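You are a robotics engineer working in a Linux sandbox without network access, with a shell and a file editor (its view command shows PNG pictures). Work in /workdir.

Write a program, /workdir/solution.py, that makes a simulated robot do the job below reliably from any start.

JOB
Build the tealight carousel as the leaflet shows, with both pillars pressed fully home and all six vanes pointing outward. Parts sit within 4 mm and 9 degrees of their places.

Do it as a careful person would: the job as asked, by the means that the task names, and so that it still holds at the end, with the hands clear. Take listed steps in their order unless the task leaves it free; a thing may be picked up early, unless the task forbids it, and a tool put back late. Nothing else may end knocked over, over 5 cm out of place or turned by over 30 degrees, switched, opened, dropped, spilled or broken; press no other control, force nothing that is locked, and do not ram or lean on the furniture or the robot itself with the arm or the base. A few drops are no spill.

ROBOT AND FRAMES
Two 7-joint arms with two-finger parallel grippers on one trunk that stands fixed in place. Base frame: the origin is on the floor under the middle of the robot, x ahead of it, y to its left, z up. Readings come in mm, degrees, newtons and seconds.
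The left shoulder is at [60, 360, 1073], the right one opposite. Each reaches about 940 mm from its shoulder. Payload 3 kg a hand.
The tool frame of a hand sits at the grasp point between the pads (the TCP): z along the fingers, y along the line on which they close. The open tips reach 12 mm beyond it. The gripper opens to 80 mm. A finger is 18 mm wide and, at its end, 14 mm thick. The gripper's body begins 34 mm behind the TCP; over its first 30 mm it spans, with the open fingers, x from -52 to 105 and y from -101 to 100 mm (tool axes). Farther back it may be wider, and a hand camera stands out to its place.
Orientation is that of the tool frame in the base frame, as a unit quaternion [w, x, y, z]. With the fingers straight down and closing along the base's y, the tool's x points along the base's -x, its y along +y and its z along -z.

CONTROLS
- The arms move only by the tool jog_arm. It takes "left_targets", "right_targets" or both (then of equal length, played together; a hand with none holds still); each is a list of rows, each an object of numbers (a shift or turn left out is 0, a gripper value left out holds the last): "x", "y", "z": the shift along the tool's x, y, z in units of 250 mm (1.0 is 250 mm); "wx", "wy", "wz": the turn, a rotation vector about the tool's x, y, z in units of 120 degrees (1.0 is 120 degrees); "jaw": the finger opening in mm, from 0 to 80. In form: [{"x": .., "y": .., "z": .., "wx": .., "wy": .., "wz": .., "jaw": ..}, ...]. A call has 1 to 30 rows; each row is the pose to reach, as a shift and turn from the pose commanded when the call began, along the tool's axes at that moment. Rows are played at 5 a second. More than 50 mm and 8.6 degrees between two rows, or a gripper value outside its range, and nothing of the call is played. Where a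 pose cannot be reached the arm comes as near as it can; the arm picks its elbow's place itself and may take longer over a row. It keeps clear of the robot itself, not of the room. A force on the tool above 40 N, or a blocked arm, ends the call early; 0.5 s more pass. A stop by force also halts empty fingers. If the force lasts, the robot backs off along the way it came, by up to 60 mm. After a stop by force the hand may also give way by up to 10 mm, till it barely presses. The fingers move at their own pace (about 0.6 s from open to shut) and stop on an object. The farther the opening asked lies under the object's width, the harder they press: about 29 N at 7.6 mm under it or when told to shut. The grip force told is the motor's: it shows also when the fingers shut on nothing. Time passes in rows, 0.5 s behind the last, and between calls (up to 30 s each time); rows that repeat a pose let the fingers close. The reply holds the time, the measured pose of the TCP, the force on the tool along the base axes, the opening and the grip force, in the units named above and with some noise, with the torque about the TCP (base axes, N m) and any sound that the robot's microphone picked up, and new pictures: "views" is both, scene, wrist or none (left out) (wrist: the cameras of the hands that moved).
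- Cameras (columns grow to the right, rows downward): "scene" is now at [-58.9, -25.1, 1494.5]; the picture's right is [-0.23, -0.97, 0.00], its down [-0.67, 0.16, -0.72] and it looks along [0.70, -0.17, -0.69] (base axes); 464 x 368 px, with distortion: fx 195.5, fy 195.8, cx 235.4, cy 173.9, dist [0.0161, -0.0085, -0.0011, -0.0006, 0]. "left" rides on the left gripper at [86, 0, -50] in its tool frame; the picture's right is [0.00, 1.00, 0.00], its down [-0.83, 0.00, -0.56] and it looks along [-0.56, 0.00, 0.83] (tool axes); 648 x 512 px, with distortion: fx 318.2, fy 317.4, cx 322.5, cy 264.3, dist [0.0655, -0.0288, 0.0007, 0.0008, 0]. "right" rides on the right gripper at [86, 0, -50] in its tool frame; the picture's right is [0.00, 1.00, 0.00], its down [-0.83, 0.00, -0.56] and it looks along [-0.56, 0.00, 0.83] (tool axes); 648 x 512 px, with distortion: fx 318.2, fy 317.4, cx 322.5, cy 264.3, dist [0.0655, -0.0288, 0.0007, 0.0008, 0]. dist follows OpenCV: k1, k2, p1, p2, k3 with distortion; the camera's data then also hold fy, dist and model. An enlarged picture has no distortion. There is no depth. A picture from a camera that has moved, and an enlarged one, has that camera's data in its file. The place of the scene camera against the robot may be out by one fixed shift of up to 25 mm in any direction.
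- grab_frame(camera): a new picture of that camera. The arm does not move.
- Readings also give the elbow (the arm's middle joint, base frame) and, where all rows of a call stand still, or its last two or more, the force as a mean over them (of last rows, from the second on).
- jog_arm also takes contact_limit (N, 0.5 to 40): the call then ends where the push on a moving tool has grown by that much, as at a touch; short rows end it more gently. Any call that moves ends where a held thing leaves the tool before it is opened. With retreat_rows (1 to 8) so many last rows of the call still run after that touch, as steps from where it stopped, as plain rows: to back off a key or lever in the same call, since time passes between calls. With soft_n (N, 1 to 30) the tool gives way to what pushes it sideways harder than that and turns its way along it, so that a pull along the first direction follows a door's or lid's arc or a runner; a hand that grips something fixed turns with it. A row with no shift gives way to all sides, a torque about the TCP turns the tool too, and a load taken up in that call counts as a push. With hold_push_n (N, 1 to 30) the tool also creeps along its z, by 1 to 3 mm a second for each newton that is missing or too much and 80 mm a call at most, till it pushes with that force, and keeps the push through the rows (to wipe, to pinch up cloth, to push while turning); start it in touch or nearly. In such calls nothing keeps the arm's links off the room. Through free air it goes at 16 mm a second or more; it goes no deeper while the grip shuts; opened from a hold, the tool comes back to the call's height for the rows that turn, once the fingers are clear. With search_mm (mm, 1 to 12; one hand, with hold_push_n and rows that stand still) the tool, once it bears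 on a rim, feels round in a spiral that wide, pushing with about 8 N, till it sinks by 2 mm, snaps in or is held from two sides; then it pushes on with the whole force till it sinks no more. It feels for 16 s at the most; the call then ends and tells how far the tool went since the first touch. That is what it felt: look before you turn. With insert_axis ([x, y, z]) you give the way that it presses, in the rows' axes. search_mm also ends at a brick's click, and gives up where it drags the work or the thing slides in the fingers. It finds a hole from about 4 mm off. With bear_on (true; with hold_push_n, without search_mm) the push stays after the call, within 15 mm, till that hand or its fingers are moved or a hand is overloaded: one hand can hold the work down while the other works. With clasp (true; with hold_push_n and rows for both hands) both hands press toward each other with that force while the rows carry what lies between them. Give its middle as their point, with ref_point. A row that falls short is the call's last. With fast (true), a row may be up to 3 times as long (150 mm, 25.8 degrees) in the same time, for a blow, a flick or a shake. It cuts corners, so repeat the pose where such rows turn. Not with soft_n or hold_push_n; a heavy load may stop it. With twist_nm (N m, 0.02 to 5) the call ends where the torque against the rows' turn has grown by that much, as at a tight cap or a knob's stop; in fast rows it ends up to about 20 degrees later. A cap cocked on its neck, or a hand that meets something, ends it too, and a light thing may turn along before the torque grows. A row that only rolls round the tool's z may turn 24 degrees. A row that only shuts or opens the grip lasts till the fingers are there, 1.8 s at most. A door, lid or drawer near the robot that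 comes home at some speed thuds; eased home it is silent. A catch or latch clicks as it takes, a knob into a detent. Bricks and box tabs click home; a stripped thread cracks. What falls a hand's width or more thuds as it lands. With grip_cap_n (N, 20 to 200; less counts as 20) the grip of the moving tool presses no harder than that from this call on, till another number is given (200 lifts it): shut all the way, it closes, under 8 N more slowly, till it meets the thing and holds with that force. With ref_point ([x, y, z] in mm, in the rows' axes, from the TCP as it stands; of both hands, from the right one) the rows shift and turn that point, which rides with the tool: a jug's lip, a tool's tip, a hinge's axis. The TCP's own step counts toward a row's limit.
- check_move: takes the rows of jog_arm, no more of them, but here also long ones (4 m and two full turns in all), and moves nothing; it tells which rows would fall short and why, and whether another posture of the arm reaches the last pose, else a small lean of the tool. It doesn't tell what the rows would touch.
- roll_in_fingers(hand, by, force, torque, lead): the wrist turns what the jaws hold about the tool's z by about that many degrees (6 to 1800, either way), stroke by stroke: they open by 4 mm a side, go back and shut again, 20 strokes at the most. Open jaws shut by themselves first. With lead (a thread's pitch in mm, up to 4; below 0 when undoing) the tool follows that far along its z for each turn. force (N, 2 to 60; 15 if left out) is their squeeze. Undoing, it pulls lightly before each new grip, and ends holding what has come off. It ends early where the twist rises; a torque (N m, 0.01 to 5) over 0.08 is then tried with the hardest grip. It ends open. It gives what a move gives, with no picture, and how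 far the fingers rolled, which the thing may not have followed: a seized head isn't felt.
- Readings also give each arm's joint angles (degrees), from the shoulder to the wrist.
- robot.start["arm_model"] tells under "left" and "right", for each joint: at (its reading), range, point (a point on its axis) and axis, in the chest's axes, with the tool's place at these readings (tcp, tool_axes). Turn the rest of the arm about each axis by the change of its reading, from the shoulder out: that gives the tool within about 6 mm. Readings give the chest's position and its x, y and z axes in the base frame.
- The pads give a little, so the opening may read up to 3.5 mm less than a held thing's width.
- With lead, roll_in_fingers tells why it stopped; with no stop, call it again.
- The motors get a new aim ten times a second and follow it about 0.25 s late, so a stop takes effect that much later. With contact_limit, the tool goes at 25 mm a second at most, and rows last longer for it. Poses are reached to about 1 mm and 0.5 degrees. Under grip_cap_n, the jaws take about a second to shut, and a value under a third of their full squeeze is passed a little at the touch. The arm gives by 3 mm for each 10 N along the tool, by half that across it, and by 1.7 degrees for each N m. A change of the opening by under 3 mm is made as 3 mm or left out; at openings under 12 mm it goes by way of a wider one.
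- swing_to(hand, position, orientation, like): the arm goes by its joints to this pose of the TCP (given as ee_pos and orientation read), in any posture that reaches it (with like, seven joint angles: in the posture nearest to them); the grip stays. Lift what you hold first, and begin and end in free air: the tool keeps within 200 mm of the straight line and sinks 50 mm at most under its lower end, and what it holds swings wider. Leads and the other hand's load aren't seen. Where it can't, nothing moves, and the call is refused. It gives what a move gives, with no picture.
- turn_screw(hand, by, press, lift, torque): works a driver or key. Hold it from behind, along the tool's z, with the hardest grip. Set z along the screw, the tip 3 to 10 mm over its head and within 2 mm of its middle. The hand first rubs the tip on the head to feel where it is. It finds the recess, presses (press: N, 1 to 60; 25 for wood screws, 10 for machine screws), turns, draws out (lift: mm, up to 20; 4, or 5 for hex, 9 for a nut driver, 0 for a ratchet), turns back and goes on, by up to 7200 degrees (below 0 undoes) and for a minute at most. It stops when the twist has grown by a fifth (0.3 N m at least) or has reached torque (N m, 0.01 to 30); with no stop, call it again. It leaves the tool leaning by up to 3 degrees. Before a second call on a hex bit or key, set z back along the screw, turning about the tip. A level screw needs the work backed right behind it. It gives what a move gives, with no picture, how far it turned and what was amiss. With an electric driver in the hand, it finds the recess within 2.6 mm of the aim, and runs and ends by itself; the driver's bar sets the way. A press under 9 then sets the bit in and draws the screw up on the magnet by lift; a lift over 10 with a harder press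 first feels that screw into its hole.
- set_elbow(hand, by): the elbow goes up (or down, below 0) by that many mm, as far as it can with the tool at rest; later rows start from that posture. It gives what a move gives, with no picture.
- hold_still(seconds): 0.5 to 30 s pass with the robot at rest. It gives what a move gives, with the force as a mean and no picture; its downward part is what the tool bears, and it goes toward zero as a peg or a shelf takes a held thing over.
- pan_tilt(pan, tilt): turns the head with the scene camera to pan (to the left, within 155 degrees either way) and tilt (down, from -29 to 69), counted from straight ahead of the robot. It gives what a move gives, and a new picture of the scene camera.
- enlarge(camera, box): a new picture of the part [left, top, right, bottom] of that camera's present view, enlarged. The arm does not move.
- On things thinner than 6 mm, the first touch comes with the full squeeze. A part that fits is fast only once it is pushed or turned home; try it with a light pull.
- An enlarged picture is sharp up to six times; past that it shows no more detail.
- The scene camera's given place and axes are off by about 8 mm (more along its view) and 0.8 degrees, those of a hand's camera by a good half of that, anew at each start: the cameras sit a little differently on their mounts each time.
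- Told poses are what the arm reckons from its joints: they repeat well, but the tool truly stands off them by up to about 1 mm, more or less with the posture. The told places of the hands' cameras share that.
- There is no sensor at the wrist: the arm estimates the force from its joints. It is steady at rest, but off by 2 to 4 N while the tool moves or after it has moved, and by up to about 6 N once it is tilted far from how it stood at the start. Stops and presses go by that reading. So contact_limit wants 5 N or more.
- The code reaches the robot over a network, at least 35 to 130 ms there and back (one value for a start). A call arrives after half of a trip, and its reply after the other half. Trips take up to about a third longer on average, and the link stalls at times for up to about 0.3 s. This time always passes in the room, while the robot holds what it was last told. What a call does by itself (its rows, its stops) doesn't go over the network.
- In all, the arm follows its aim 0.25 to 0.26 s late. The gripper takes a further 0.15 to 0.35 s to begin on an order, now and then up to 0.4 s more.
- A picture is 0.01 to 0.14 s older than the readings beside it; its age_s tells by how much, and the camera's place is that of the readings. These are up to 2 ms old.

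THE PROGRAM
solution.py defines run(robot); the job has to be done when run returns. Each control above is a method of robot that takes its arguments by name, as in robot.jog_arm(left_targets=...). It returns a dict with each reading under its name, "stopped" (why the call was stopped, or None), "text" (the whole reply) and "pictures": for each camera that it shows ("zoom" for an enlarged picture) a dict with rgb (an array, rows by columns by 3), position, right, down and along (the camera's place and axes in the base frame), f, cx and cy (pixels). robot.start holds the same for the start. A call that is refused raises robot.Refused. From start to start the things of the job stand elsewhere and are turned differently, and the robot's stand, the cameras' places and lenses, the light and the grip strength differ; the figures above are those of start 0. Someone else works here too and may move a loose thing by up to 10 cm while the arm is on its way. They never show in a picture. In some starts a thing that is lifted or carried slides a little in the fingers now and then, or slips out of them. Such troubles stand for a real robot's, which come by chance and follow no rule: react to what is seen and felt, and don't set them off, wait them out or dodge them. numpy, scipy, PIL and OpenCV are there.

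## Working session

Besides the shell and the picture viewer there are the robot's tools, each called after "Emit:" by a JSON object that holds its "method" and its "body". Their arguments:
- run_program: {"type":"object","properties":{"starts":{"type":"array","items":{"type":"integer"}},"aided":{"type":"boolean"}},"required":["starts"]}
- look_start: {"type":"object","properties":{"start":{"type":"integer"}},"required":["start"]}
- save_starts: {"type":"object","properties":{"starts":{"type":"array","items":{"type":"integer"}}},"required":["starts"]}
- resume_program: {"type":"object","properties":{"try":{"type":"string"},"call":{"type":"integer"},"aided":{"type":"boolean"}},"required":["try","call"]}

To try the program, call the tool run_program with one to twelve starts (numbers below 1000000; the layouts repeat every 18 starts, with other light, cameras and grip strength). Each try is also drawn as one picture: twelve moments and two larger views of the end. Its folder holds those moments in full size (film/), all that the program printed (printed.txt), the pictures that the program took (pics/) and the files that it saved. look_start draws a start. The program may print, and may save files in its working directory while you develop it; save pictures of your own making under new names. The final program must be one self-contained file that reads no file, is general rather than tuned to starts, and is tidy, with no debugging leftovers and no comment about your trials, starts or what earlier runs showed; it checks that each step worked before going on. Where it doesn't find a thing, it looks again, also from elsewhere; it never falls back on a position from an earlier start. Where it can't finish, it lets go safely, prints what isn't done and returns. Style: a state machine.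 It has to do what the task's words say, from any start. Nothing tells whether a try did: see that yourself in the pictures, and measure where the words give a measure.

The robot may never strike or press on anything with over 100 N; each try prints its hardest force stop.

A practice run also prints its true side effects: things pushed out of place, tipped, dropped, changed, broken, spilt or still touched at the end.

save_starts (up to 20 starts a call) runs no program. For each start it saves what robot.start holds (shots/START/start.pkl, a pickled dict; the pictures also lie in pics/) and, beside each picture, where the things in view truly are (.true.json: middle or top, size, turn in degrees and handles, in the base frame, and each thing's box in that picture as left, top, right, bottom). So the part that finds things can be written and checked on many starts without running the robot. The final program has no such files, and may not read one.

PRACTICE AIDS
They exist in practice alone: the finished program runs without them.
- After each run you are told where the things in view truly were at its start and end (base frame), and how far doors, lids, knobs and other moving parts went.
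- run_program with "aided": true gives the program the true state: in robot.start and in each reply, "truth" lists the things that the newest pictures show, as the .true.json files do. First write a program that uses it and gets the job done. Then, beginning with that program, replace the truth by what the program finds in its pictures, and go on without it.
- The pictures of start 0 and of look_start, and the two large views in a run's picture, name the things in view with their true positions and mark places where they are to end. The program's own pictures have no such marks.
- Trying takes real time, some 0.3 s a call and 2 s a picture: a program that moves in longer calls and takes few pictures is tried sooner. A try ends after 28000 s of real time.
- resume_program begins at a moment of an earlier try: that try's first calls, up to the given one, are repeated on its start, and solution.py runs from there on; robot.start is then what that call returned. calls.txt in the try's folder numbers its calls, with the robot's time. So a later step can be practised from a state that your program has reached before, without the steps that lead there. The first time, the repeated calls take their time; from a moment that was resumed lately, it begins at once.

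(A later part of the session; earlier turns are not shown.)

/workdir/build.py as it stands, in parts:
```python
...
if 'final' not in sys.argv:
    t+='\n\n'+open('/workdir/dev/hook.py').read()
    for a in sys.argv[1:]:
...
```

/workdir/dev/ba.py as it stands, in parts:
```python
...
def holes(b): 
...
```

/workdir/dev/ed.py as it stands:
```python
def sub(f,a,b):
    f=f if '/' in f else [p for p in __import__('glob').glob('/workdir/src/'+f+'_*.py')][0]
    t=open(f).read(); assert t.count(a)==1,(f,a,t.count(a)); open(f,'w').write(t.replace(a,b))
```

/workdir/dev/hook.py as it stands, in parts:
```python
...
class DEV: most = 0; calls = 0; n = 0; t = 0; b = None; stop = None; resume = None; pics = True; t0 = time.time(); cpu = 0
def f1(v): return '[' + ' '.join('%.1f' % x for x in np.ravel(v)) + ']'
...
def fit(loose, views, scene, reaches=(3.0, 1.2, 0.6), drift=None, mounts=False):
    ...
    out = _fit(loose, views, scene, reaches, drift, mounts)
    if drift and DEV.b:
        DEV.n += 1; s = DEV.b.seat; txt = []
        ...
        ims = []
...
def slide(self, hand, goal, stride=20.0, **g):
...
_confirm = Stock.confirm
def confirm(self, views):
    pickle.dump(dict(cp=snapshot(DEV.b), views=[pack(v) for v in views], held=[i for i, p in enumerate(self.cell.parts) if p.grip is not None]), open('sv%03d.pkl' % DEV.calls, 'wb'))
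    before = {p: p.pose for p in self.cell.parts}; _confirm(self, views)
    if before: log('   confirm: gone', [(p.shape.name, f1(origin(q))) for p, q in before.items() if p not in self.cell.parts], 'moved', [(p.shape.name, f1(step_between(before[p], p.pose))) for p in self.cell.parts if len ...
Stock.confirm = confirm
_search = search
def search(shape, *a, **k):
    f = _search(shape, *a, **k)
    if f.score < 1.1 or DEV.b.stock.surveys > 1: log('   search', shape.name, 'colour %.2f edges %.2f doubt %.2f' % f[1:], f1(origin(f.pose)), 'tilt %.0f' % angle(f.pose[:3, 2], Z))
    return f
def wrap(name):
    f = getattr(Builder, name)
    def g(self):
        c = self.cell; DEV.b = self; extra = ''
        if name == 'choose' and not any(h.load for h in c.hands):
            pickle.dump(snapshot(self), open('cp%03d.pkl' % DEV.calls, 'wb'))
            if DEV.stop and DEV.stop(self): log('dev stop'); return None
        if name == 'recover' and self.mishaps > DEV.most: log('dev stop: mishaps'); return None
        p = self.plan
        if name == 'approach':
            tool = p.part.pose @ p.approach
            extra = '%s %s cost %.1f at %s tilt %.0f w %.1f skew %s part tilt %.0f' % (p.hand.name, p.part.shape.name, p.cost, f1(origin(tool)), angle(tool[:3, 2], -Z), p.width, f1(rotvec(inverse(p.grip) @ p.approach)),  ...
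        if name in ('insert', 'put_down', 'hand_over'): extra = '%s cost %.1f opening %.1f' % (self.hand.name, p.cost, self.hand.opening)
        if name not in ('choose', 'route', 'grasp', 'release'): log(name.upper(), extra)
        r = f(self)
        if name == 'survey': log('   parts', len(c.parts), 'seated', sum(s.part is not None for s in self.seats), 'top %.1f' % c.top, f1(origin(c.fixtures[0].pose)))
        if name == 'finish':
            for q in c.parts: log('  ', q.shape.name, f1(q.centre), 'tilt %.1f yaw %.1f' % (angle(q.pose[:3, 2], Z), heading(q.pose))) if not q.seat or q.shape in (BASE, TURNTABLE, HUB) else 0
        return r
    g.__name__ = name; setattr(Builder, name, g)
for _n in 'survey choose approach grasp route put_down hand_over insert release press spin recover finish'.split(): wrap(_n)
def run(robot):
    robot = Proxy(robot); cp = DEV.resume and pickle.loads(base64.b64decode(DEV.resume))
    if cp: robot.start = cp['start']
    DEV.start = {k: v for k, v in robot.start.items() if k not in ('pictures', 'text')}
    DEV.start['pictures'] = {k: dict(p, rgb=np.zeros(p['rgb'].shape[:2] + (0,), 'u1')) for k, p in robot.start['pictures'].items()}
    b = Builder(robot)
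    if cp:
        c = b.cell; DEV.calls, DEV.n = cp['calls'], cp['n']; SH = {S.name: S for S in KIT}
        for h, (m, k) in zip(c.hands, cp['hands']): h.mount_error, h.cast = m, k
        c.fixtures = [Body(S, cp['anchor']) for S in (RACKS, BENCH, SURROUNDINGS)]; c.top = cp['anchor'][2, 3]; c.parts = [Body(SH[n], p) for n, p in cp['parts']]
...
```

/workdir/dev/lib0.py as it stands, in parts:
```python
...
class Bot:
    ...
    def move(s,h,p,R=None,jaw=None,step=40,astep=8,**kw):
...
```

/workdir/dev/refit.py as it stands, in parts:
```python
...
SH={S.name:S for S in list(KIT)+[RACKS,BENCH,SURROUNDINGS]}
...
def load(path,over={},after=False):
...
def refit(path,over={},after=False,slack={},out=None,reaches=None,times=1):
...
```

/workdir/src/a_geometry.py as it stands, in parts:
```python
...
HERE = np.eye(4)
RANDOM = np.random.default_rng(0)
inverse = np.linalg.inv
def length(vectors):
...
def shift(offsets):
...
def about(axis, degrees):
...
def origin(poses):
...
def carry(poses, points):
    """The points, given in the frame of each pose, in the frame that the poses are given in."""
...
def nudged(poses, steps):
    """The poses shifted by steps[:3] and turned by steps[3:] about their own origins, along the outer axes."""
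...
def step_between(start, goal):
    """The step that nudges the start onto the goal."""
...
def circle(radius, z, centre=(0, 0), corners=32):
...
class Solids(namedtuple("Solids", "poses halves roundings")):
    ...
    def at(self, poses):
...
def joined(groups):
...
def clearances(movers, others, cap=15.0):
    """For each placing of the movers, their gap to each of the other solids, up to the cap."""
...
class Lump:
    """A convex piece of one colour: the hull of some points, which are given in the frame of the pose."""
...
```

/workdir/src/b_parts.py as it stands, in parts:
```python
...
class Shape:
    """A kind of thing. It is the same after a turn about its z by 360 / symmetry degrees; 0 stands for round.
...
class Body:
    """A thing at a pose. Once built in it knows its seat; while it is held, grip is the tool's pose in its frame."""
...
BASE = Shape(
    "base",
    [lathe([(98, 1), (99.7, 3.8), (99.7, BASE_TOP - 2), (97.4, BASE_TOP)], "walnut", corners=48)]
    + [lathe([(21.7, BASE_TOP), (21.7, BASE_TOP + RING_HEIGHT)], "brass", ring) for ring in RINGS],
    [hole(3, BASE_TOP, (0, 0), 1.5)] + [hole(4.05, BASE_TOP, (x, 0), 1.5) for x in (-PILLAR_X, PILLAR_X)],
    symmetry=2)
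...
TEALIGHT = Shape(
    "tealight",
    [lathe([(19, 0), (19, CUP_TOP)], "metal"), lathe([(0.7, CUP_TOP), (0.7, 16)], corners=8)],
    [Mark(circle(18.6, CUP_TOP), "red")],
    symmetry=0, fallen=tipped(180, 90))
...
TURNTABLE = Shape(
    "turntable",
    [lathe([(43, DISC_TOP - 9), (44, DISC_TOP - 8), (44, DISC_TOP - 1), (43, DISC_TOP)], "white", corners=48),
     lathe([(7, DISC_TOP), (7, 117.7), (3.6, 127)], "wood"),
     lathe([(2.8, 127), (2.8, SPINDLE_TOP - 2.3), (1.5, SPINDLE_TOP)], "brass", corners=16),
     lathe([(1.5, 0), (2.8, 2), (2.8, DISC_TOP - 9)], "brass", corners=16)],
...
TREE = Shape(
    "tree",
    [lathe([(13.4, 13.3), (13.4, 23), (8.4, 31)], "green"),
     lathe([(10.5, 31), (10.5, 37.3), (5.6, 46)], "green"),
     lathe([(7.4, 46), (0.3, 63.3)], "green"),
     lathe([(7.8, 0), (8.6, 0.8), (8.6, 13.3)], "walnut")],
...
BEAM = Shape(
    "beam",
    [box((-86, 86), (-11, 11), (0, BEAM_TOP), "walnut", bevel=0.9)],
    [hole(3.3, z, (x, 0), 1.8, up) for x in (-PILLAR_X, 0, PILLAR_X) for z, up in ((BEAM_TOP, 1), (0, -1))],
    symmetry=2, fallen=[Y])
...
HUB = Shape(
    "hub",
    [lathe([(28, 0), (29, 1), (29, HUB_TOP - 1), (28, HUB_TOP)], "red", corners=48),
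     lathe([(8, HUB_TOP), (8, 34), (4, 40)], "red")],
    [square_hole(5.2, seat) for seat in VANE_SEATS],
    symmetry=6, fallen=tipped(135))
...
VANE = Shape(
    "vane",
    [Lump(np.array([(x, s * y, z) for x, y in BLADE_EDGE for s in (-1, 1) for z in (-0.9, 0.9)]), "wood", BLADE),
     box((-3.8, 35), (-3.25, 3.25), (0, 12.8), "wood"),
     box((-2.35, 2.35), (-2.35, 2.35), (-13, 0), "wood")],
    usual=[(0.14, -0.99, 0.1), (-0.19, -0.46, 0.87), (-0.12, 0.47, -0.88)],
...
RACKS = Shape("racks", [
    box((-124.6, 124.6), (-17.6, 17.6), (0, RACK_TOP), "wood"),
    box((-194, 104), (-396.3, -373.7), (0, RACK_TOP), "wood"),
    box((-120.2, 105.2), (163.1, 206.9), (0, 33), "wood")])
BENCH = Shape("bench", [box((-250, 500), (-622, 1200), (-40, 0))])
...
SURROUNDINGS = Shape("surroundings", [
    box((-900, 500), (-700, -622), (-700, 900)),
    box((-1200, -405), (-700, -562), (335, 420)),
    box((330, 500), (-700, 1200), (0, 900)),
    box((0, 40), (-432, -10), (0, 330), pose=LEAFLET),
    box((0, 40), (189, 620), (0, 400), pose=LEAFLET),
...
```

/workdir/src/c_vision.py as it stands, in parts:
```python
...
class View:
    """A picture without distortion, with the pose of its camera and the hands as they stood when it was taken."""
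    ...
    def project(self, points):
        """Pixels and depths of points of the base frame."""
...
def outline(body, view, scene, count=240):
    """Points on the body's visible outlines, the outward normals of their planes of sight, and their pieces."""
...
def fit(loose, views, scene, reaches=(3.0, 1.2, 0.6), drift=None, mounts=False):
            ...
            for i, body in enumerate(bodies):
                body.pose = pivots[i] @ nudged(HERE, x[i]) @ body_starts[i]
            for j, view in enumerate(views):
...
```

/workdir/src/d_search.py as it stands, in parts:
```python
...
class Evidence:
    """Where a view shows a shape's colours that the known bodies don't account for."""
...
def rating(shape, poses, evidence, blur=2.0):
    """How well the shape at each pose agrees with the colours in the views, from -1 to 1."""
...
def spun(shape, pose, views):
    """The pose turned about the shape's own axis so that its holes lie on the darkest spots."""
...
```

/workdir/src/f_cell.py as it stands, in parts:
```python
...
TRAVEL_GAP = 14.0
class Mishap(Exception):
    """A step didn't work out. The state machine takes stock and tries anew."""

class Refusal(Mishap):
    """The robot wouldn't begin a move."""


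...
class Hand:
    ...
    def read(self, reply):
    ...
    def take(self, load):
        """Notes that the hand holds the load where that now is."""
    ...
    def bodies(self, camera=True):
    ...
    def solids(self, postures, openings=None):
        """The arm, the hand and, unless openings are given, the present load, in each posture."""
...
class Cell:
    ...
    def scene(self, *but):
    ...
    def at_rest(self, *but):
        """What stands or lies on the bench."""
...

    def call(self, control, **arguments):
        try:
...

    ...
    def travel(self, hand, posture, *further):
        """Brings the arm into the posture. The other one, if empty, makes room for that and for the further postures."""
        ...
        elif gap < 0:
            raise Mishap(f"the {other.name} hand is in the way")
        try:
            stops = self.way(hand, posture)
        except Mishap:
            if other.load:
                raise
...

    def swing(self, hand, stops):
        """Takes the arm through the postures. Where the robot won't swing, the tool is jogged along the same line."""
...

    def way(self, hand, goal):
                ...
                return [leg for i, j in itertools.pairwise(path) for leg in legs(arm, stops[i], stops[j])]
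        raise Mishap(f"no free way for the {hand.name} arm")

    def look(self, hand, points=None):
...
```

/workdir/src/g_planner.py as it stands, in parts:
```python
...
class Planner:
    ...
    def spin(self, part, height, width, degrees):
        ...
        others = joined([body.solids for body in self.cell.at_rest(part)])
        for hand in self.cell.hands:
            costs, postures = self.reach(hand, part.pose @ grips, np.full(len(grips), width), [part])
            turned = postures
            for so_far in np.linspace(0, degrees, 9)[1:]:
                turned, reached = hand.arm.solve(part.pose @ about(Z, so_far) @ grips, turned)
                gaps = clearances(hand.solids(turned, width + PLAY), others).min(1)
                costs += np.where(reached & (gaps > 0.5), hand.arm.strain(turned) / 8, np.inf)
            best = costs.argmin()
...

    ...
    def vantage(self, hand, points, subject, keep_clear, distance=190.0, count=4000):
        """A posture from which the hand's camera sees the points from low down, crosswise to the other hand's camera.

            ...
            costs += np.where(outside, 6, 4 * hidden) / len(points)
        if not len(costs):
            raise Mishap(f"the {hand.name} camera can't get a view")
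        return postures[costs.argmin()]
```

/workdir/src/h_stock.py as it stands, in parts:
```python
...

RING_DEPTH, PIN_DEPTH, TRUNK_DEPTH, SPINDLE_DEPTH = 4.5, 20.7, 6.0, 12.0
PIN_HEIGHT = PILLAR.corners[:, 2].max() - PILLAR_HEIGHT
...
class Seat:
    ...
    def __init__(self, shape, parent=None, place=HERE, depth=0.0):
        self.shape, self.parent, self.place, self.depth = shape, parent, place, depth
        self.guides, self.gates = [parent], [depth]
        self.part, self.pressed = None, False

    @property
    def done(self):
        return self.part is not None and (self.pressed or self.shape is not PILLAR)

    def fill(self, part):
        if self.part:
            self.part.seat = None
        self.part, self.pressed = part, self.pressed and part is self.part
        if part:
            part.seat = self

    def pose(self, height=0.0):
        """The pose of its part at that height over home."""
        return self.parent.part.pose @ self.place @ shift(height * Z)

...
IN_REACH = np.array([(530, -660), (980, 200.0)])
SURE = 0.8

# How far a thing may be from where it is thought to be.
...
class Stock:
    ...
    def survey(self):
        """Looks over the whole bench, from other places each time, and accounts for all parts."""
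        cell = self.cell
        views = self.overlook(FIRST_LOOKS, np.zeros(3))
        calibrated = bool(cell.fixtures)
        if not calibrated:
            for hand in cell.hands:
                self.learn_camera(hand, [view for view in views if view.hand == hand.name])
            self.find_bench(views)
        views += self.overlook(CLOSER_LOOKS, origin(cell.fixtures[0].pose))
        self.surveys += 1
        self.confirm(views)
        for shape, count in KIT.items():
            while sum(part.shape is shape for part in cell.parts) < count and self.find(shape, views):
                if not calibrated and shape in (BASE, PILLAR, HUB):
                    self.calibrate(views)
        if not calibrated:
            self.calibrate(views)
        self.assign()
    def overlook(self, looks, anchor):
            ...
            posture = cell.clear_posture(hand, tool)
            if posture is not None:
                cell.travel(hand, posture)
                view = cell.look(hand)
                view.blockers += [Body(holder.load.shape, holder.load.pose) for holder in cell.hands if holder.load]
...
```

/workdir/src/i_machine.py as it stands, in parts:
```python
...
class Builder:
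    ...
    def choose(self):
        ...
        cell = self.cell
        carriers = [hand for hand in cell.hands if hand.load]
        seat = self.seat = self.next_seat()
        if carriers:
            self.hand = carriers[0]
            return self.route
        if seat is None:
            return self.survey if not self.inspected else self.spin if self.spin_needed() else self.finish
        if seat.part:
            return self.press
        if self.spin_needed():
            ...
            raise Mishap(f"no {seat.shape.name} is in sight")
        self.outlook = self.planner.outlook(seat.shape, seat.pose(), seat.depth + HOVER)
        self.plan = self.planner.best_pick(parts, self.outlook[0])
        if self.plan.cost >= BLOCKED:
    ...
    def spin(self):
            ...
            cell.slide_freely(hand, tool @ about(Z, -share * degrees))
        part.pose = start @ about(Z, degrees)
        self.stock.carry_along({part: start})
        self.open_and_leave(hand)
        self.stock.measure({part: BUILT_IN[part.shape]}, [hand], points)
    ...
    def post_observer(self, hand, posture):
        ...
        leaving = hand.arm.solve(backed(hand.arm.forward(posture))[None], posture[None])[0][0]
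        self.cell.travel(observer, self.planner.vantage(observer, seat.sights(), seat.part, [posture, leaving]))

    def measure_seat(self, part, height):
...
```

```bash
cd /workdir && cat >> dev/refit.py <<'EOF'
class Fake:
    Refused=Exception
    def __init__(s,start): s.start=start
def load_sv(path):
    d=pickle.load(open(path,'rb')); cp=d['cp']; b=Builder(Fake(cp['start'])); c=b.cell
    c.fixtures=[Body(S,cp['anchor']) for S in (RACKS,BENCH,SURROUNDINGS)]; c.top=cp['anchor'][2,3]; c.parts=[Body(SH[n],p) for n,p in cp['parts']]
    for s,(i,pr) in zip(b.seats,cp['seats']): s.fill(None if i is None else c.parts[i]); s.pressed=pr
    views=[]
    for v in d['views']:
        bl=[Body(SH[n] if n in SH else Shape(n,[Lump(x) for x in L]),p) for n,p,L in v['blockers']]
        views.append(View(dict(rgb=cv2.imdecode(v['jpg'],1),f=v['f'],cx=v['cx'],cy=v['cy']),v['pose'],v['hand'],v['cast'],bl))
    for i in d['held']: c.parts[i].grip=HERE; c.right.load=c.parts[i]
    return b,views
def sheet(views,bodies,scene,out='/workdir/pics/m.png',cols=3):
    ims=[]
    for v in views:
        im=np.clip(v.rgb[...,::-1]*1.1,0,255).astype('u1').copy()
        for b in bodies:
            pts=outline(b,v,scene,120)[0]
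            if len(pts):
                for x,y in v.project(carry(b.pose,pts))[0]: cv2.circle(im,(int(x*16),int(y*16)),6,(255,255,0),-1,cv2.LINE_AA,4)
        ims.append(cv2.resize(im[::-1,::-1],(648,512)))
    ims+=[ims[0]*0]*(-len(ims)%cols)
    cv2.imwrite(out,np.vstack([np.hstack(ims[i:i+cols]) for i in range(0,len(ims),cols)]))
EOF
cat > dev/t13.py <<'EOF'
exec(open('/workdir/dev/refit.py').read())
b,views=load_sv(sys.argv[1]); c=b.cell
sheet(views,c.parts,c.scene())
for p in c.parts:
    others=c.at_rest(p); ev=[Evidence(v,p.shape,others) for v in views]; row=[]
    for off in ((0,0,0),(12,0,0),(0,25,0),(-40,20,0)):
        q=Body(p.shape,shift(off)@p.pose); s=fit({q:RESTING},views,others,(4.,2.,1.))[0][q]
        row.append('e %.2f c %.2f d %4.1f'%(s,rating(p.shape,q.pose[None],ev)[0],length(origin(q.pose)-origin(p.pose))))
    print('%-9s'%p.shape.name,'S' if p.seat else ' ',' | '.join(row))
EOF
python3 dev/t13.py runs/017_start2/sv472.pkl
```

```text
base      S e 0.78 c 0.16 d  0.9 | e 0.32 c 0.01 d 10.6 | e 0.29 c -0.08 d 23.6 | e 0.20 c -0.30 d 44.0
beam      S e 0.85 c 0.48 d  0.9 | e 0.35 c 0.07 d 10.4 | e 0.55 c 0.32 d 25.5 | e 0.24 c -0.62 d 44.5
pillar    S e 0.93 c 0.27 d  1.0 | e 0.34 c -0.02 d 10.6 | e 0.36 c -0.21 d 24.4 | e 0.28 c -0.21 d 44.3
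pillar    S e 0.95 c 0.34 d  0.6 | e 0.27 c 0.07 d 11.8 | e 0.20 c -0.49 d 24.9 | e 0.21 c -0.49 d 44.5
turntable S e 0.88 c -0.02 d  0.8 | e 0.25 c -0.25 d  8.3 | e 0.21 c -0.33 d 25.1 | e 0.21 c -0.33 d 44.5
hub         e 0.90 c 0.90 d  0.1 | e 0.20 c 0.66 d 12.5 | e 0.28 c 0.24 d 22.1 | e 0.18 c -0.69 d 43.9
tealight  S e 0.74 c 0.46 d  1.6 | e 0.21 c 0.07 d 12.2 | e 0.13 c -0.09 d 23.8 | e 0.15 c -0.30 d 44.6
tealight  S e 0.77 c 0.96 d  1.1 | e 0.22 c 0.63 d 10.2 | e 0.15 c 0.05 d 24.8 | e 0.17 c -0.59 d 45.3
tealight  S e 0.76 c 0.38 d  1.8 | e 0.24 c 0.01 d 12.0 | e 0.18 c -0.23 d 24.4 | e 0.12 c -0.30 d 44.5
tealight  S e 0.78 c 0.97 d  1.2 | e 0.18 c 0.65 d 10.5 | e 0.15 c -0.02 d 23.8 | e 0.16 c -0.72 d 45.1
finial      e 0.06 c -1.00 d  1.1 | e 0.04 c -1.00 d 11.2 | e 0.06 c -1.00 d 24.7 | e 0.08 c -1.00 d 43.8
finial      e 0.94 c 0.72 d  0.9 | e 0.10 c -0.17 d 10.0 | e 0.03 c -0.88 d 24.9 | e 0.05 c -0.93 d 44.6
tree      S e 0.81 c 0.07 d  0.6 | e 0.13 c -0.14 d 10.6 | e 0.15 c -0.22 d 24.2 | e 0.11 c -0.25 d 44.1
tree      S e 0.90 c 0.42 d  0.9 | e 0.15 c 0.00 d 11.7 | e 0.14 c -0.15 d 24.9 | e 0.16 c -0.22 d 45.3
vane        e 0.85 c 0.78 d  0.2 | e 0.28 c 0.28 d 10.8 | e 0.29 c 0.34 d 23.6 | e 0.13 c -0.49 d 45.0
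vane        e 0.82 c 0.78 d  0.5 | e 0.24 c 0.11 d 11.1 | e 0.24 c 0.22 d 23.8 | e 0.11 c -0.72 d 45.2
vane        e 0.87 c 0.78 d  0.2 | e 0.23 c 0.15 d 10.3 | e 0.24 c 0.30 d 23.6 | e 0.12 c -0.56 d 43.5
vane        e 0.85 c 0.69 d  0.3 | e 0.26 c 0.03 d 11.3 | e 0.26 c 0.18 d 26.1 | e 0.15 c -0.30 d 45.2
vane        e 0.28 c 0.57 d  1.6 | e 0.14 c -0.77 d 11.9 | e 0.28 c 0.23 d 24.3 | e 0.08 c -1.00 d 44.6
vane        e 0.88 c 0.73 d  0.3 | e 0.21 c 0.07 d 12.6 | e 0.25 c 0.25 d 23.6 | e 0.12 c -0.53 d 44.9
```

View /workdir/pics/m.png

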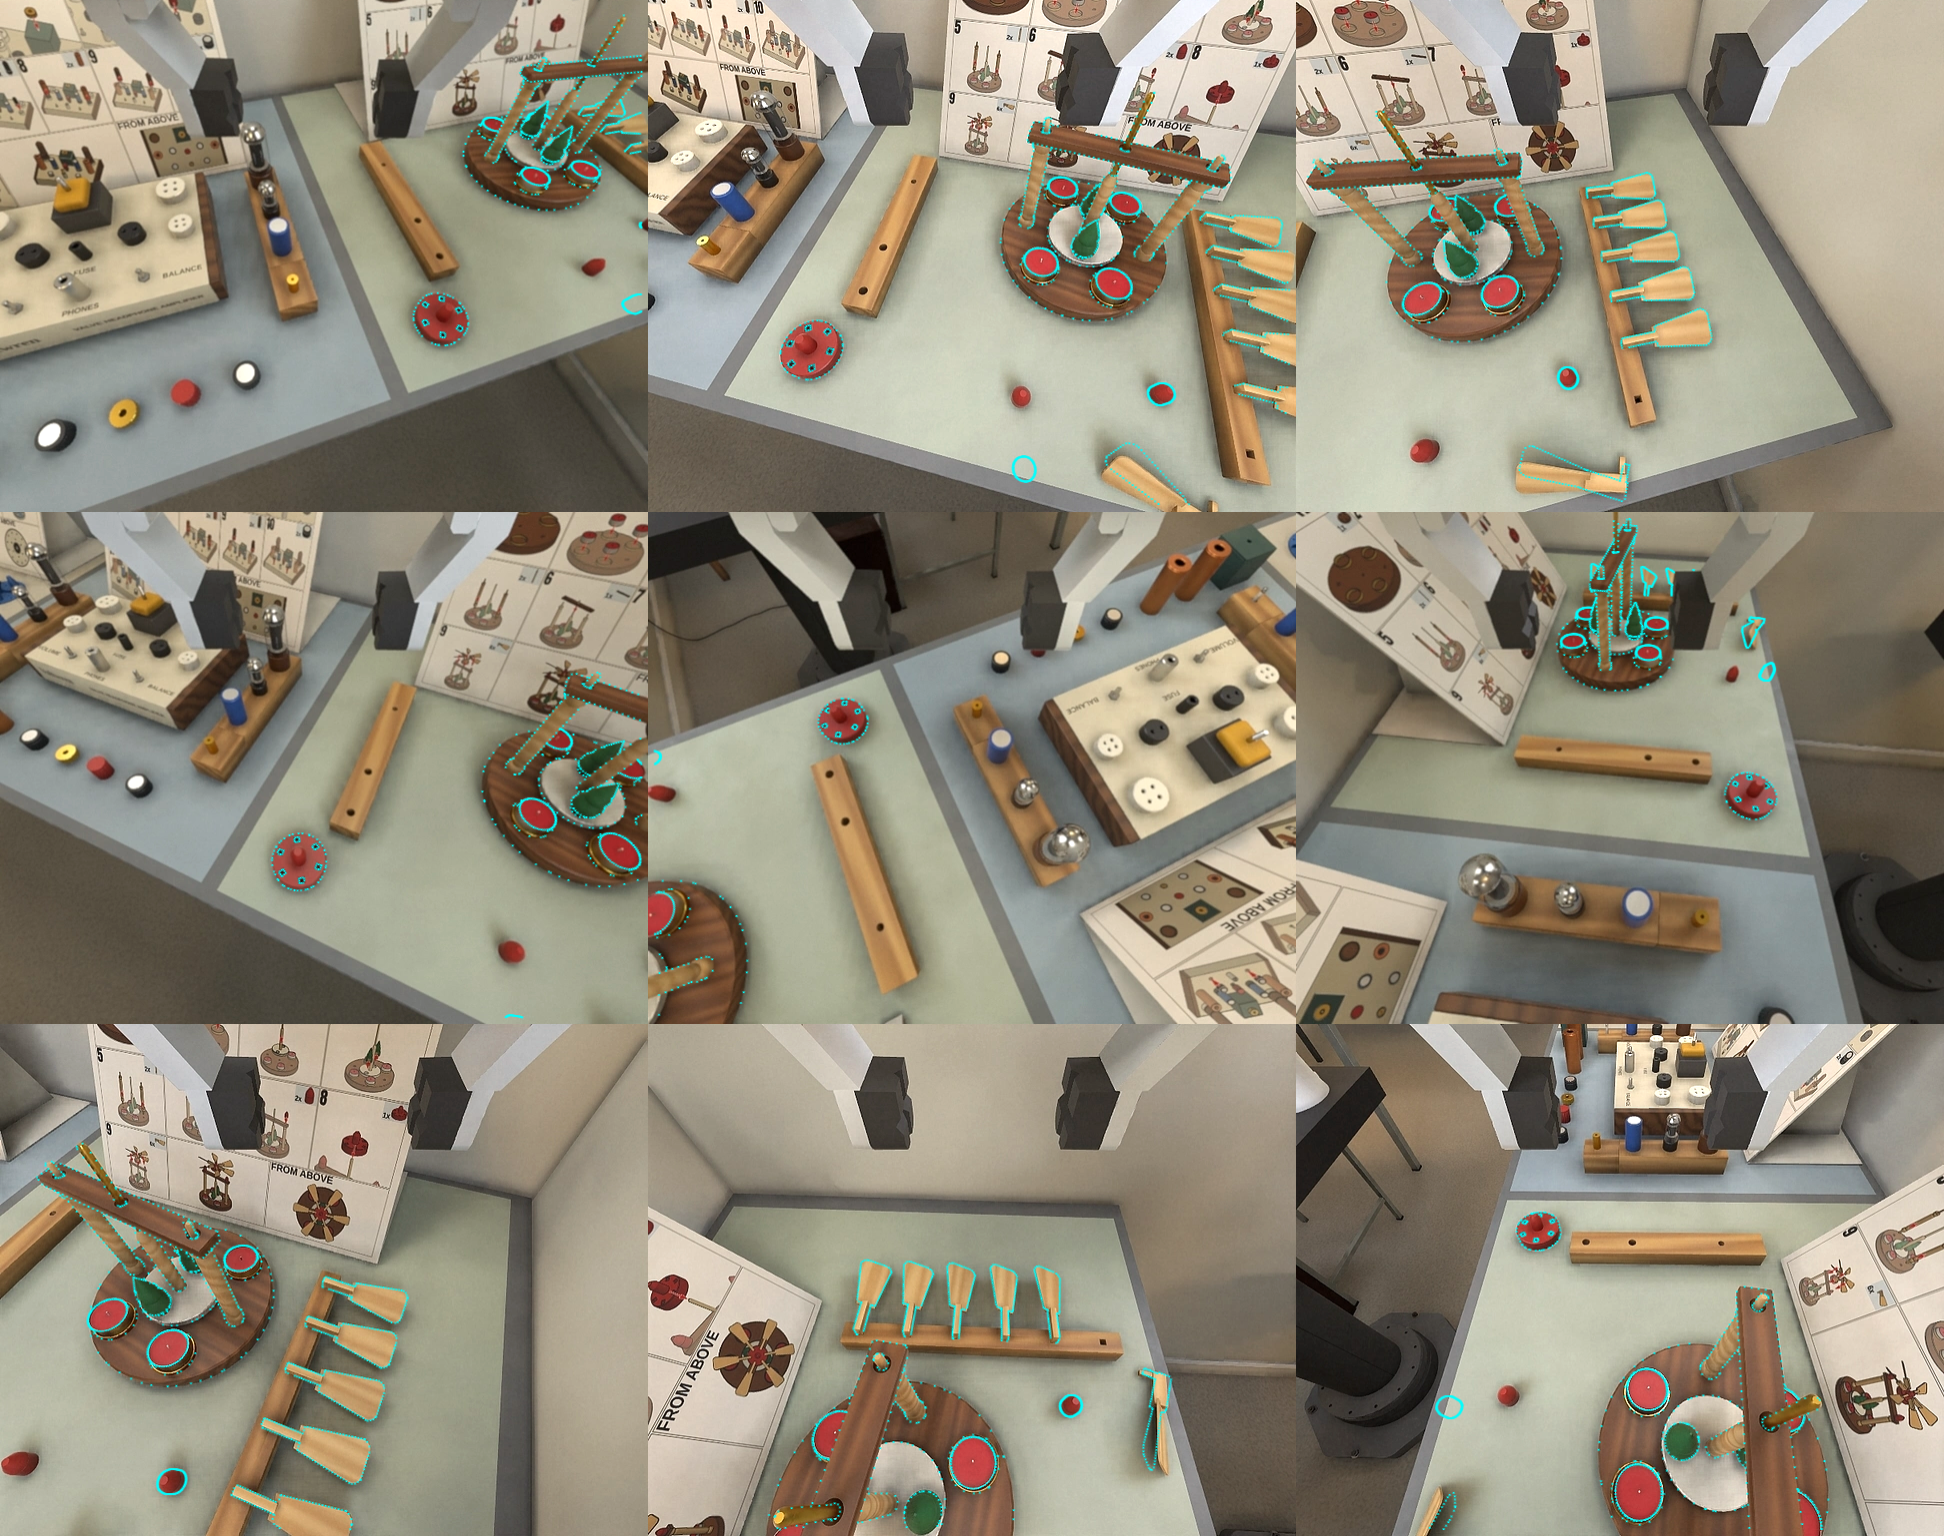

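```bash
cd /workdir && python3 - <<'EOF'
import sys,re; sys.path.insert(0,'dev')
from ed import sub
sub('b','''    @property
    def may_be_brushed(self):''','''    @property
    def riders(self):
        """The parts that are built directly on it."""
        return [seat.part for seat in self.seat.children if seat.part] if self.seat else []

    def move_to(self, pose, but=()):
        """Moves it together with what is built on it."""
        for rider in self.riders:
            if rider not in but:
                rider.move_to(pose @ inverse(self.pose) @ rider.pose, but)
        self.pose = pose

    @property
    def may_be_brushed(self):''')
sub('c','body.pose = pivots[i] @ nudged(HERE, x[i]) @ body_starts[i]','body.move_to(pivots[i] @ nudged(HERE, x[i]) @ body_starts[i], bodies)')
sub('h','''        self.guides, self.gates = [parent], [depth]
        self.part, self.pressed = None, False
''','''        self.guides, self.gates, self.children = [parent], [depth], []
        self.part, self.pressed = None, False
        if parent:
            parent.children.append(self)
''')
t=open('src/h_stock.py').read()
i=t.index('    def confirm(self, views):')
t=t[:i]+'''    def confirm(self, views):
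        """Fits the parts where they were last seen, and forgets those that are no longer there."""
        cell = self.cell
        built = [seat.part for seat in self.seats if seat.part]
        for part in built + [part for part in cell.parts if part not in built and part.grip is None]:
            if part.shape is BASE and not self.is_there(part, views):
                part.move_to(search(BASE, views, cell.at_rest(*built), IN_REACH, cell.top).pose)
            if part.seat and part.shape in (BASE, TURNTABLE, HUB):
                self.align(part, views)
            if not self.is_there(part, views):
                cell.parts.remove(part)

    def is_there(self, part, views):
        """Whether the views show the part's outline. If so, it is fitted to that."""
        before = part.pose
        seen = fit({part: BUILT_IN.get(part.shape, RESTING) if part.seat else RESTING}, views, self.cell.at_rest(),
                   (4.0, 2.0, 1.0))[0][part] > SEEN
        if not seen:
            part.move_to(before)
        return seen

    def align(self, part, views):
        """Finds how a round part is turned: by what is built on it, or else by its holes."""
        riders = [rider for rider in part.riders if rider.shape in (TEALIGHT, TREE, VANE)]
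        if riders:
            evidence = [Evidence(view, riders[0].shape, self.cell.at_rest(*riders)) for view in views]
            yaws = np.arange(-180, 180.0)
            poses = part.pose @ about(Z, yaws)
            scores = np.mean([rating(rider.shape, poses @ inverse(part.pose) @ rider.pose, evidence, 4.0)
                              for rider in riders], 0)
            part.move_to(poses[(scores - 0.03 * (yaws != 0) - np.abs(yaws) / 1800).argmax()])
        else:
            part.move_to(spun(part.shape, part.pose, views))

    def assign(self, views):
        """Tells from the parts' poses which seats are filled, and looks in the open ones for parts that are missing."""
        cell = self.cell
        for seat in self.seats:
            parts = [part for part in cell.at_rest() if part.shape is seat.shape]
            if seat.parent:
                ready = all(guide.part for guide in seat.guides)
                parts = [part for part in parts if ready and seat.holds(part)]
                if ready and not parts and self.is_missing(seat.shape):
                    part = Body(seat.shape, seat.pose())
                    parts = [part] if self.is_there(part, views) and seat.holds(part) else []
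                    cell.parts += parts
            seat.fill(parts[0] if parts else None)

    def is_missing(self, shape):
        return sum(part.shape is shape for part in self.cell.parts) < KIT[shape]

    def measure(self, loose, hands, points, reaches=(3.0, 1.2, 0.6)):
        """Fits the loose parts to close-ups of the points, as the first of the hands reckons. Returns their support."""
        cell = self.cell
        views = [cell.look(hand, points) for hand in hands]
        drift = {hand.name: 1.2 for hand in hands[1:]} | {hands[0].name: 0.05}
        for part in loose:
            if not part.seat:
                catch_up(part, loose[part], views, cell.scene(), drift)
        support = fit(loose, views, cell.scene(), reaches, drift)[0]
        for hand in cell.hands:
            if hand.load in loose:
                hand.take(hand.load)
        return support
'''
open('src/h_stock.py','w').write(t)
sub('h','''        self.confirm(views)
        for shape, count in KIT.items():
            while sum(part.shape is shape for part in cell.parts) < count and self.find(shape, views):
''','''        self.confirm(views)
        self.assign(views)
        for shape in KIT:
            while self.is_missing(shape) and self.find(shape, views):
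''')
sub('h','''            self.calibrate(views)
        self.assign()
''','''            self.calibrate(views)
        self.assign(views)
''')
sub('h','SURE = 0.8\n','SURE, SEEN = 0.8, 0.58\n')
sub('h','''            if posture is not None:
                cell.travel(hand, posture)
                view = cell.look(hand)''','''            if posture is not None and cell.try_travel(hand, posture):
                view = cell.look(hand)''')
sub('f','''class Refusal(Mishap):
    """The robot wouldn't begin a move."""
''','''class NoWay(Mishap):
    """A move couldn't be begun."""
''')
t=open('src/f_cell.py').read().replace('Refusal','NoWay').replace('raise Mishap(f"no free way','raise NoWay(f"no free way').replace('raise Mishap(f"the {other.name} hand is in the way")','raise NoWay(f"the {other.name} hand is in the way")').replace('''        except Mishap:
            if other.load:''','''        except NoWay:
            if other.load:''')
open('src/f_cell.py','w').write(t)
sub('f','''    def swing(self, hand, stops):''','''    def try_travel(self, hand, posture):
        try:
            self.travel(hand, posture)
        except NoWay:
            return False
        return True

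    def swing(self, hand, stops):''')
sub('g','''        if not len(costs):
            raise Mishap(f"the {hand.name} camera can't get a view")
        return postures[costs.argmin()]''','''        return postures[np.argsort(costs)[:3]]''')
sub('g','"""A posture from which the hand\'s camera sees','"""Postures from which the hand\'s camera sees')
sub('i','''        self.cell.travel(observer, self.planner.vantage(observer, seat.sights(), seat.part, [posture, leaving]))
''','''        vantages = self.planner.vantage(observer, seat.sights(), seat.part, [posture, leaving])
        if not any(self.cell.try_travel(observer, vantage) for vantage in vantages):
            raise Mishap(f"the {observer.name} camera can't get a view")
''')
sub('i','''        part.pose = start @ about(Z, degrees)
        self.stock.carry_along({part: start})
''','''        part.move_to(start @ about(Z, degrees))
''')
sub('d','''def search(shape,''','''def catch_up(body, slack, views, scene, drift):
    """Moves the body to where it fits clearly better, in case it has slipped farther than a single fit reaches."""
    start, pivot, finds = body.pose, body.pivot, []
    for count, step in enumerate(np.vstack([np.zeros(6), RANDOM.uniform(-4, 4, (40, 6)) * slack])):
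        body.pose = pivot @ nudged(HERE, step * (np.array(slack) > 1)) @ inverse(pivot) @ start
        support = fit({body: np.multiply(slack, 2)}, views, scene, (4.0, 1.5, 0.8), drift)[0][body]
        finds.append((support - 0.06 * (count > 0), body.pose if count else start))
        if count >= 4 and max(find[0] for find in finds) > 0.65:
            break
    body.pose = max(finds, key=lambda find: find[0])[1]


def search(shape,''')
sub('i','''        for hand in self.cell.hands:
            if hand.load:
                self.look_at_load(hand)
            else:
                self.open_and_leave(hand)
        return self.survey
''','''        cell = self.cell
        for hand in cell.hands:
            if not hand.load and cell.gap(hand) < TRAVEL_GAP:
                self.open_and_leave(hand)
            for _ in range(3):
                if cell.gap(hand) < TRAVEL_GAP:
                    cell.slide(hand, raised(hand.tool, 30.0), 5.0, contact_limit=2 * TOUCH)
        return self.survey
''')
sub('f','''    def call(self, control''','''    def gap(self, hand):
        """How far the hand and its load are from the things at rest and from the other hand."""
        movers = joined([body.solids for body in hand.bodies()[:1] + [hand.load] if body]).at(HERE[None])
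        other = self.other(hand)
        return clearances(movers, joined([body.solids for body in self.at_rest()] + [other.solids(other.posture)])).min()

    def call(self, control''')
sub('i','''        carriers = [hand for hand in cell.hands if hand.load]
        seat = self.seat = self.next_seat()
        if carriers:
            self.hand = carriers[0]
            return self.route
        if seat is None:''','''        seat = self.seat = self.next_seat()
        if seat and not seat.part:
            self.outlook = self.planner.outlook(seat.shape, seat.pose(), seat.depth + HOVER)
        for hand in cell.hands:
            if hand.load:
                self.hand = hand
                return self.route
        if seat is None:''')
sub('i','''        self.outlook = self.planner.outlook(seat.shape, seat.pose(), seat.depth + HOVER)
        self.plan = self.planner.best_pick''','''        self.plan = self.planner.best_pick''')
sub('dev/hook.py',"    if drift and DEV.b:","    if drift and DEV.b and reaches != (4.0, 1.5, 0.8):")
EOF
cat > dev/t14.py <<'EOF'
exec(open('/workdir/dev/refit.py').read())
import time
for mv in (HERE, shift((30,40,0))@about(Z,5.), None):
    b,views=load_sv(sys.argv[1]); c=b.cell; s=b.stock; true={p:p.pose for p in c.parts}; base=b.seats[0].part; t=time.time()
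    if mv is None:
        b.seats[5].part.move_to(b.seats[5].part.pose@about(Z,50.)); base.move_to(base.pose@about(Z,-25.)); c.parts.remove(b.seats[10].part); b.seats[10].fill(None)
    else: base.move_to(mv@base.pose)
    s.confirm(views); s.assign(views)
    print('%.1fs'%(time.time()-t),'gone',[p.shape.name for p in true if p not in c.parts],'seated',sum(x.part is not None for x in b.seats))
    print([(p.shape.name[:4],f1(step_between(true[p],p.pose))) for p in c.parts if p in true and p.shape in (BASE,TURNTABLE,BEAM,TREE)])
EOF
python3 dev/t14.py runs/017_start2/sv472.pkl
```

```text
3.5s gone ['finial', 'vane'] seated 11
[('base', '[-0.4 -0.5 -0.7 -0.0 -0.0 -0.1]'), ('beam', '[0.6 -0.0 -0.8 -0.2 -1.9 0.1]'), ('turn', '[-0.2 -0.2 -0.9 -0.0 0.1 0.8]'), ('tree', '[-0.2 -0.1 -1.0 -0.3 0.3 1.0]'), ('tree', '[-0.3 -0.6 -1.0 0.4 0.4 0.6]')]
3.7s gone ['finial', 'vane'] seated 11
[('base', '[-0.2 -0.6 -0.9 -0.2 -0.2 -0.2]'), ('beam', '[0.6 -0.0 -0.8 -0.2 -2.0 0.1]'), ('turn', '[-0.1 -0.2 -0.9 -0.0 0.1 0.8]'), ('tree', '[-0.2 -0.1 -1.1 -0.3 0.3 1.1]'), ('tree', '[-0.3 -0.6 -1.0 0.4 0.4 0.7]')]
3.3s gone ['beam', 'tealight', 'finial', 'vane'] seated 11
[('base', '[-0.4 -0.5 -0.6 -0.0 -0.0 -0.2]'), ('turn', '[-0.2 -0.2 -0.8 -0.0 0.1 0.9]'), ('tree', '[-0.2 -0.1 -1.0 -0.3 0.3 1.0]'), ('tree', '[-0.3 -0.6 -1.0 0.4 0.4 0.6]')]
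```

```bash
cd /workdir && python3 build.py cp=runs/015_start2/cp433.pkl most=1
```

```text
2250 lines
```

Emit:
{"method": "resume_program", "body": {"try": "015_start2", "call": 433}}

```text
start 2: the program ran to its end; ended at 821 s after 120 calls; force stops 0; side effects: none; picture: runs/018_start2/film.png
truly, at the start (base frame, mm): carousel base middle [818.0, -261.0, 755.0], turned 83.0 degrees; scented tealight middle [648.0, -100.0, 748.0], turned 48.0 degrees; scented tealight middle [705.0, 44.0, 748.0], turned -167.0 degrees; scented tealight middle [637.0, 114.0, 748.0], turned -112.0 degrees; scented tealight middle [573.0, -88.0, 748.0], turned 51.0 degrees; finial middle [658.0, -348.0, 753.0], turned 1.0 degrees; fir tree middle [775.0, -93.0, 772.0], turned -16.0 degrees; finial middle [563.0, -227.0, 753.0], turned -26.0 degrees; fir tree middle [841.0, 38.0, 772.0], turned -147.0 degrees; turntable middle [863.0, -131.0, 833.0], turned -169.0 degrees; cross beam middle [616.0, -236.0, 745.0], turned -99.0 degrees; rotor hub middle [621.0, 7.0, 760.0], turned -87.0 degrees; vane middle [581.0, -344.0, 750.0], turned 62.0 degrees; vane middle [672.0, -453.0, 764.0], turned -90.0 degrees; vane middle [724.0, -453.0, 764.0], turned -90.0 degrees; vane middle [776.0, -453.0, 764.0], turned -90.0 degrees
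truly, at the end (base frame, mm): carousel base middle [818.0, -261.0, 755.0], turned 83.0 degrees; scented tealight middle [883.0, -229.0, 772.0], turned -39.0 degrees; scented tealight middle [753.0, -293.0, 772.0], turned -57.0 degrees; scented tealight middle [873.0, -309.0, 772.0], turned -147.0 degrees; scented tealight middle [763.0, -213.0, 772.0], turned 31.0 degrees; finial middle [809.0, -332.0, 915.0], turned -24.0 degrees; fir tree middle [848.0, -265.0, 802.0], turned 100.0 degrees; finial middle [828.0, -190.0, 915.0], turned 2.0 degrees; fir tree middle [789.0, -258.0, 802.0], turned -42.0 degrees; turntable middle [818.0, -261.0, 849.0], turned 84.0 degrees; cross beam middle [819.0, -261.0, 897.0], turned -98.0 degrees; rotor hub middle [819.0, -261.0, 958.0], turned -96.0 degrees; vane middle [577.0, -341.0, 750.0], turned 74.0 degrees; vane middle [672.0, -453.0, 764.0], turned -90.0 degrees; vane middle [724.0, -453.0, 764.0], turned -90.0 degrees; vane middle [776.0, -453.0, 764.0], turned -90.0 degrees
6 0.0 -0.0 -0.0] drift 
478  725s INSERT right cost 0.2 opening 17.1
485  733s    m071 pill 1.00 [0.0 0.7 -0.0 -0.2 0.1 -0.0] | fini 0.94 [0.5 -0.0 -0.1 -0.1 -1.5 0.0] misfit [1.0 37.6 1.8] drift [0.1 0.4 -0.1]
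489  737s    m072 pill 1.00 [0.1 0.1 -0.1 0.0 0.0 -0.0] | fini 0.92 [0.1 -0.1 -0.0 -0.0 -0.3 0.0] misfit [0.7 16.0 0.3] drift [0.2 0.4 -0.2]
493  739s    m073 pill 1.00 [0.1 0.0 -0.0 0.0 -0.0 0.0] | fini 0.94 [0.0 -0.0 -0.0 0.0 0.0 0.0] misfit [0.6 16.5 0.2] drift [0.2 0.4 -0.3]
494  742s    slide right off [0.3 0.2 1.4 0.2 -0.2 -0.4] F [0.2 0.6 0.6] [0.0 -0.7 4.9]
499  747s    m074 pill 0.98 [-0.2 0.1 0.0 0.0 0.1 0.0] | fini 0.99 [-0.3 -0.5 -0.1 1.1 0.4 0.2] misfit [0.2 0.5 1.3] drift [-0.3 0.9 0.1]
499  747s APPROACH right finial cost 0.7 at [623.3 -213.8 755.2] tilt 1 w 18.0 skew [0.0 0.0 0.0] part tilt 1
505  756s    m075 fini 0.85 [0.1 1.3 0.4 0.4 0.1 -0.8] drift 
510  764s    m076 fini 0.95 [-0.7 0.0 -0.0 0.0 -0.9 0.0] drift 
510  764s INSERT right cost 0.3 opening 17.1
516  772s    m077 pill 0.99 [0.1 0.5 0.0 -0.2 -0.0 0.0] | fini 0.94 [0.3 -0.0 -0.0 0.0 -0.9 -0.0] misfit [0.5 37.2 1.1] drift [0.0 0.3 -0.1]
520  775s    m078 pill 1.00 [0.0 0.1 -0.0 0.0 -0.0 -0.0] | fini 0.98 [0.0 0.0 -0.0 0.1 -0.0 -0.0] misfit [0.3 16.2 0.1] drift [0.0 0.3 -0.1]
521  778s    slide right off [0.5 -0.2 1.4 0.1 -0.1 0.2] F [0.5 0.0 2.0] [0.5 -0.4 4.8]
523  782s    slide right off [-0.8 0.7 -0.4 -0.0 -0.0 0.0] F [0.1 -0.4 1.8] [0.9 0.5 -0.8]
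526  783s    m079 pill 0.95 [0.1 -0.2 0.1 0.1 0.0 -0.0] | fini 1.00 [-0.1 -0.6 0.1 1.0 0.2 -0.3] misfit [0.5 0.6 1.0] drift [-0.6 0.6 0.1]
526  783s APPROACH right hub cost 0.2 at [620.1 6.6 770.9] tilt 1 w 16.0 skew [0.0 0.0 0.0] part tilt 1
531  792s    m080 hub 0.96 [0.0 1.0 0.2 -0.7 0.9 -0.2] drift 
536  800s    m081 hub 0.96 [0.4 0.0 0.2 -0.2 0.2 0.1] drift 
536  800s INSERT right cost 0.1 opening 14.8
543  809s    m082 turn 1.00 [0.0 0.1 0.0 -0.2 0.1 0.3] | hub 0.99 [0.0 -0.0 0.0 -0.1 0.0 0.0] misfit [0.6 37.0 0.4] drift [-0.4 0.9 0.5]
547  813s    m083 turn 0.95 [0.0 -0.0 0.0 0.1 0.0 0.3] | hub 0.93 [-0.0 0.0 0.0 0.1 -0.0 0.0] misfit [0.3 15.8 0.2] drift [-0.3 0.7 0.5]
548  816s    slide right off [-0.0 -0.2 -0.2 -0.2 -0.2 0.1] F [-0.2 1.2 0.3] [0.3 0.2 0.9]
553  821s    m084 turn 0.93 [-0.2 0.5 0.1 0.1 -0.2 0.2] | hub 0.95 [-0.5 0.2 -2.3 0.5 0.2 0.2] misfit [0.5 -3.4 0.3] drift [-0.6 0.7 0.5]
While in state 'release': the hub doesn't sit right.
553  821s dev stop: mishaps
553  821s end; real 89 s, cpu 13 s, mishaps 2
```

```bash
cd /workdir && sed -i 's/4.5, 20.7, 6.0, 12.0/4.5, 20.7, 6.0, 15.7/' src/h_stock.py && python3 build.py cp=runs/018_start2/cp526.pkl most=1
```

```text
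2250 lines
```

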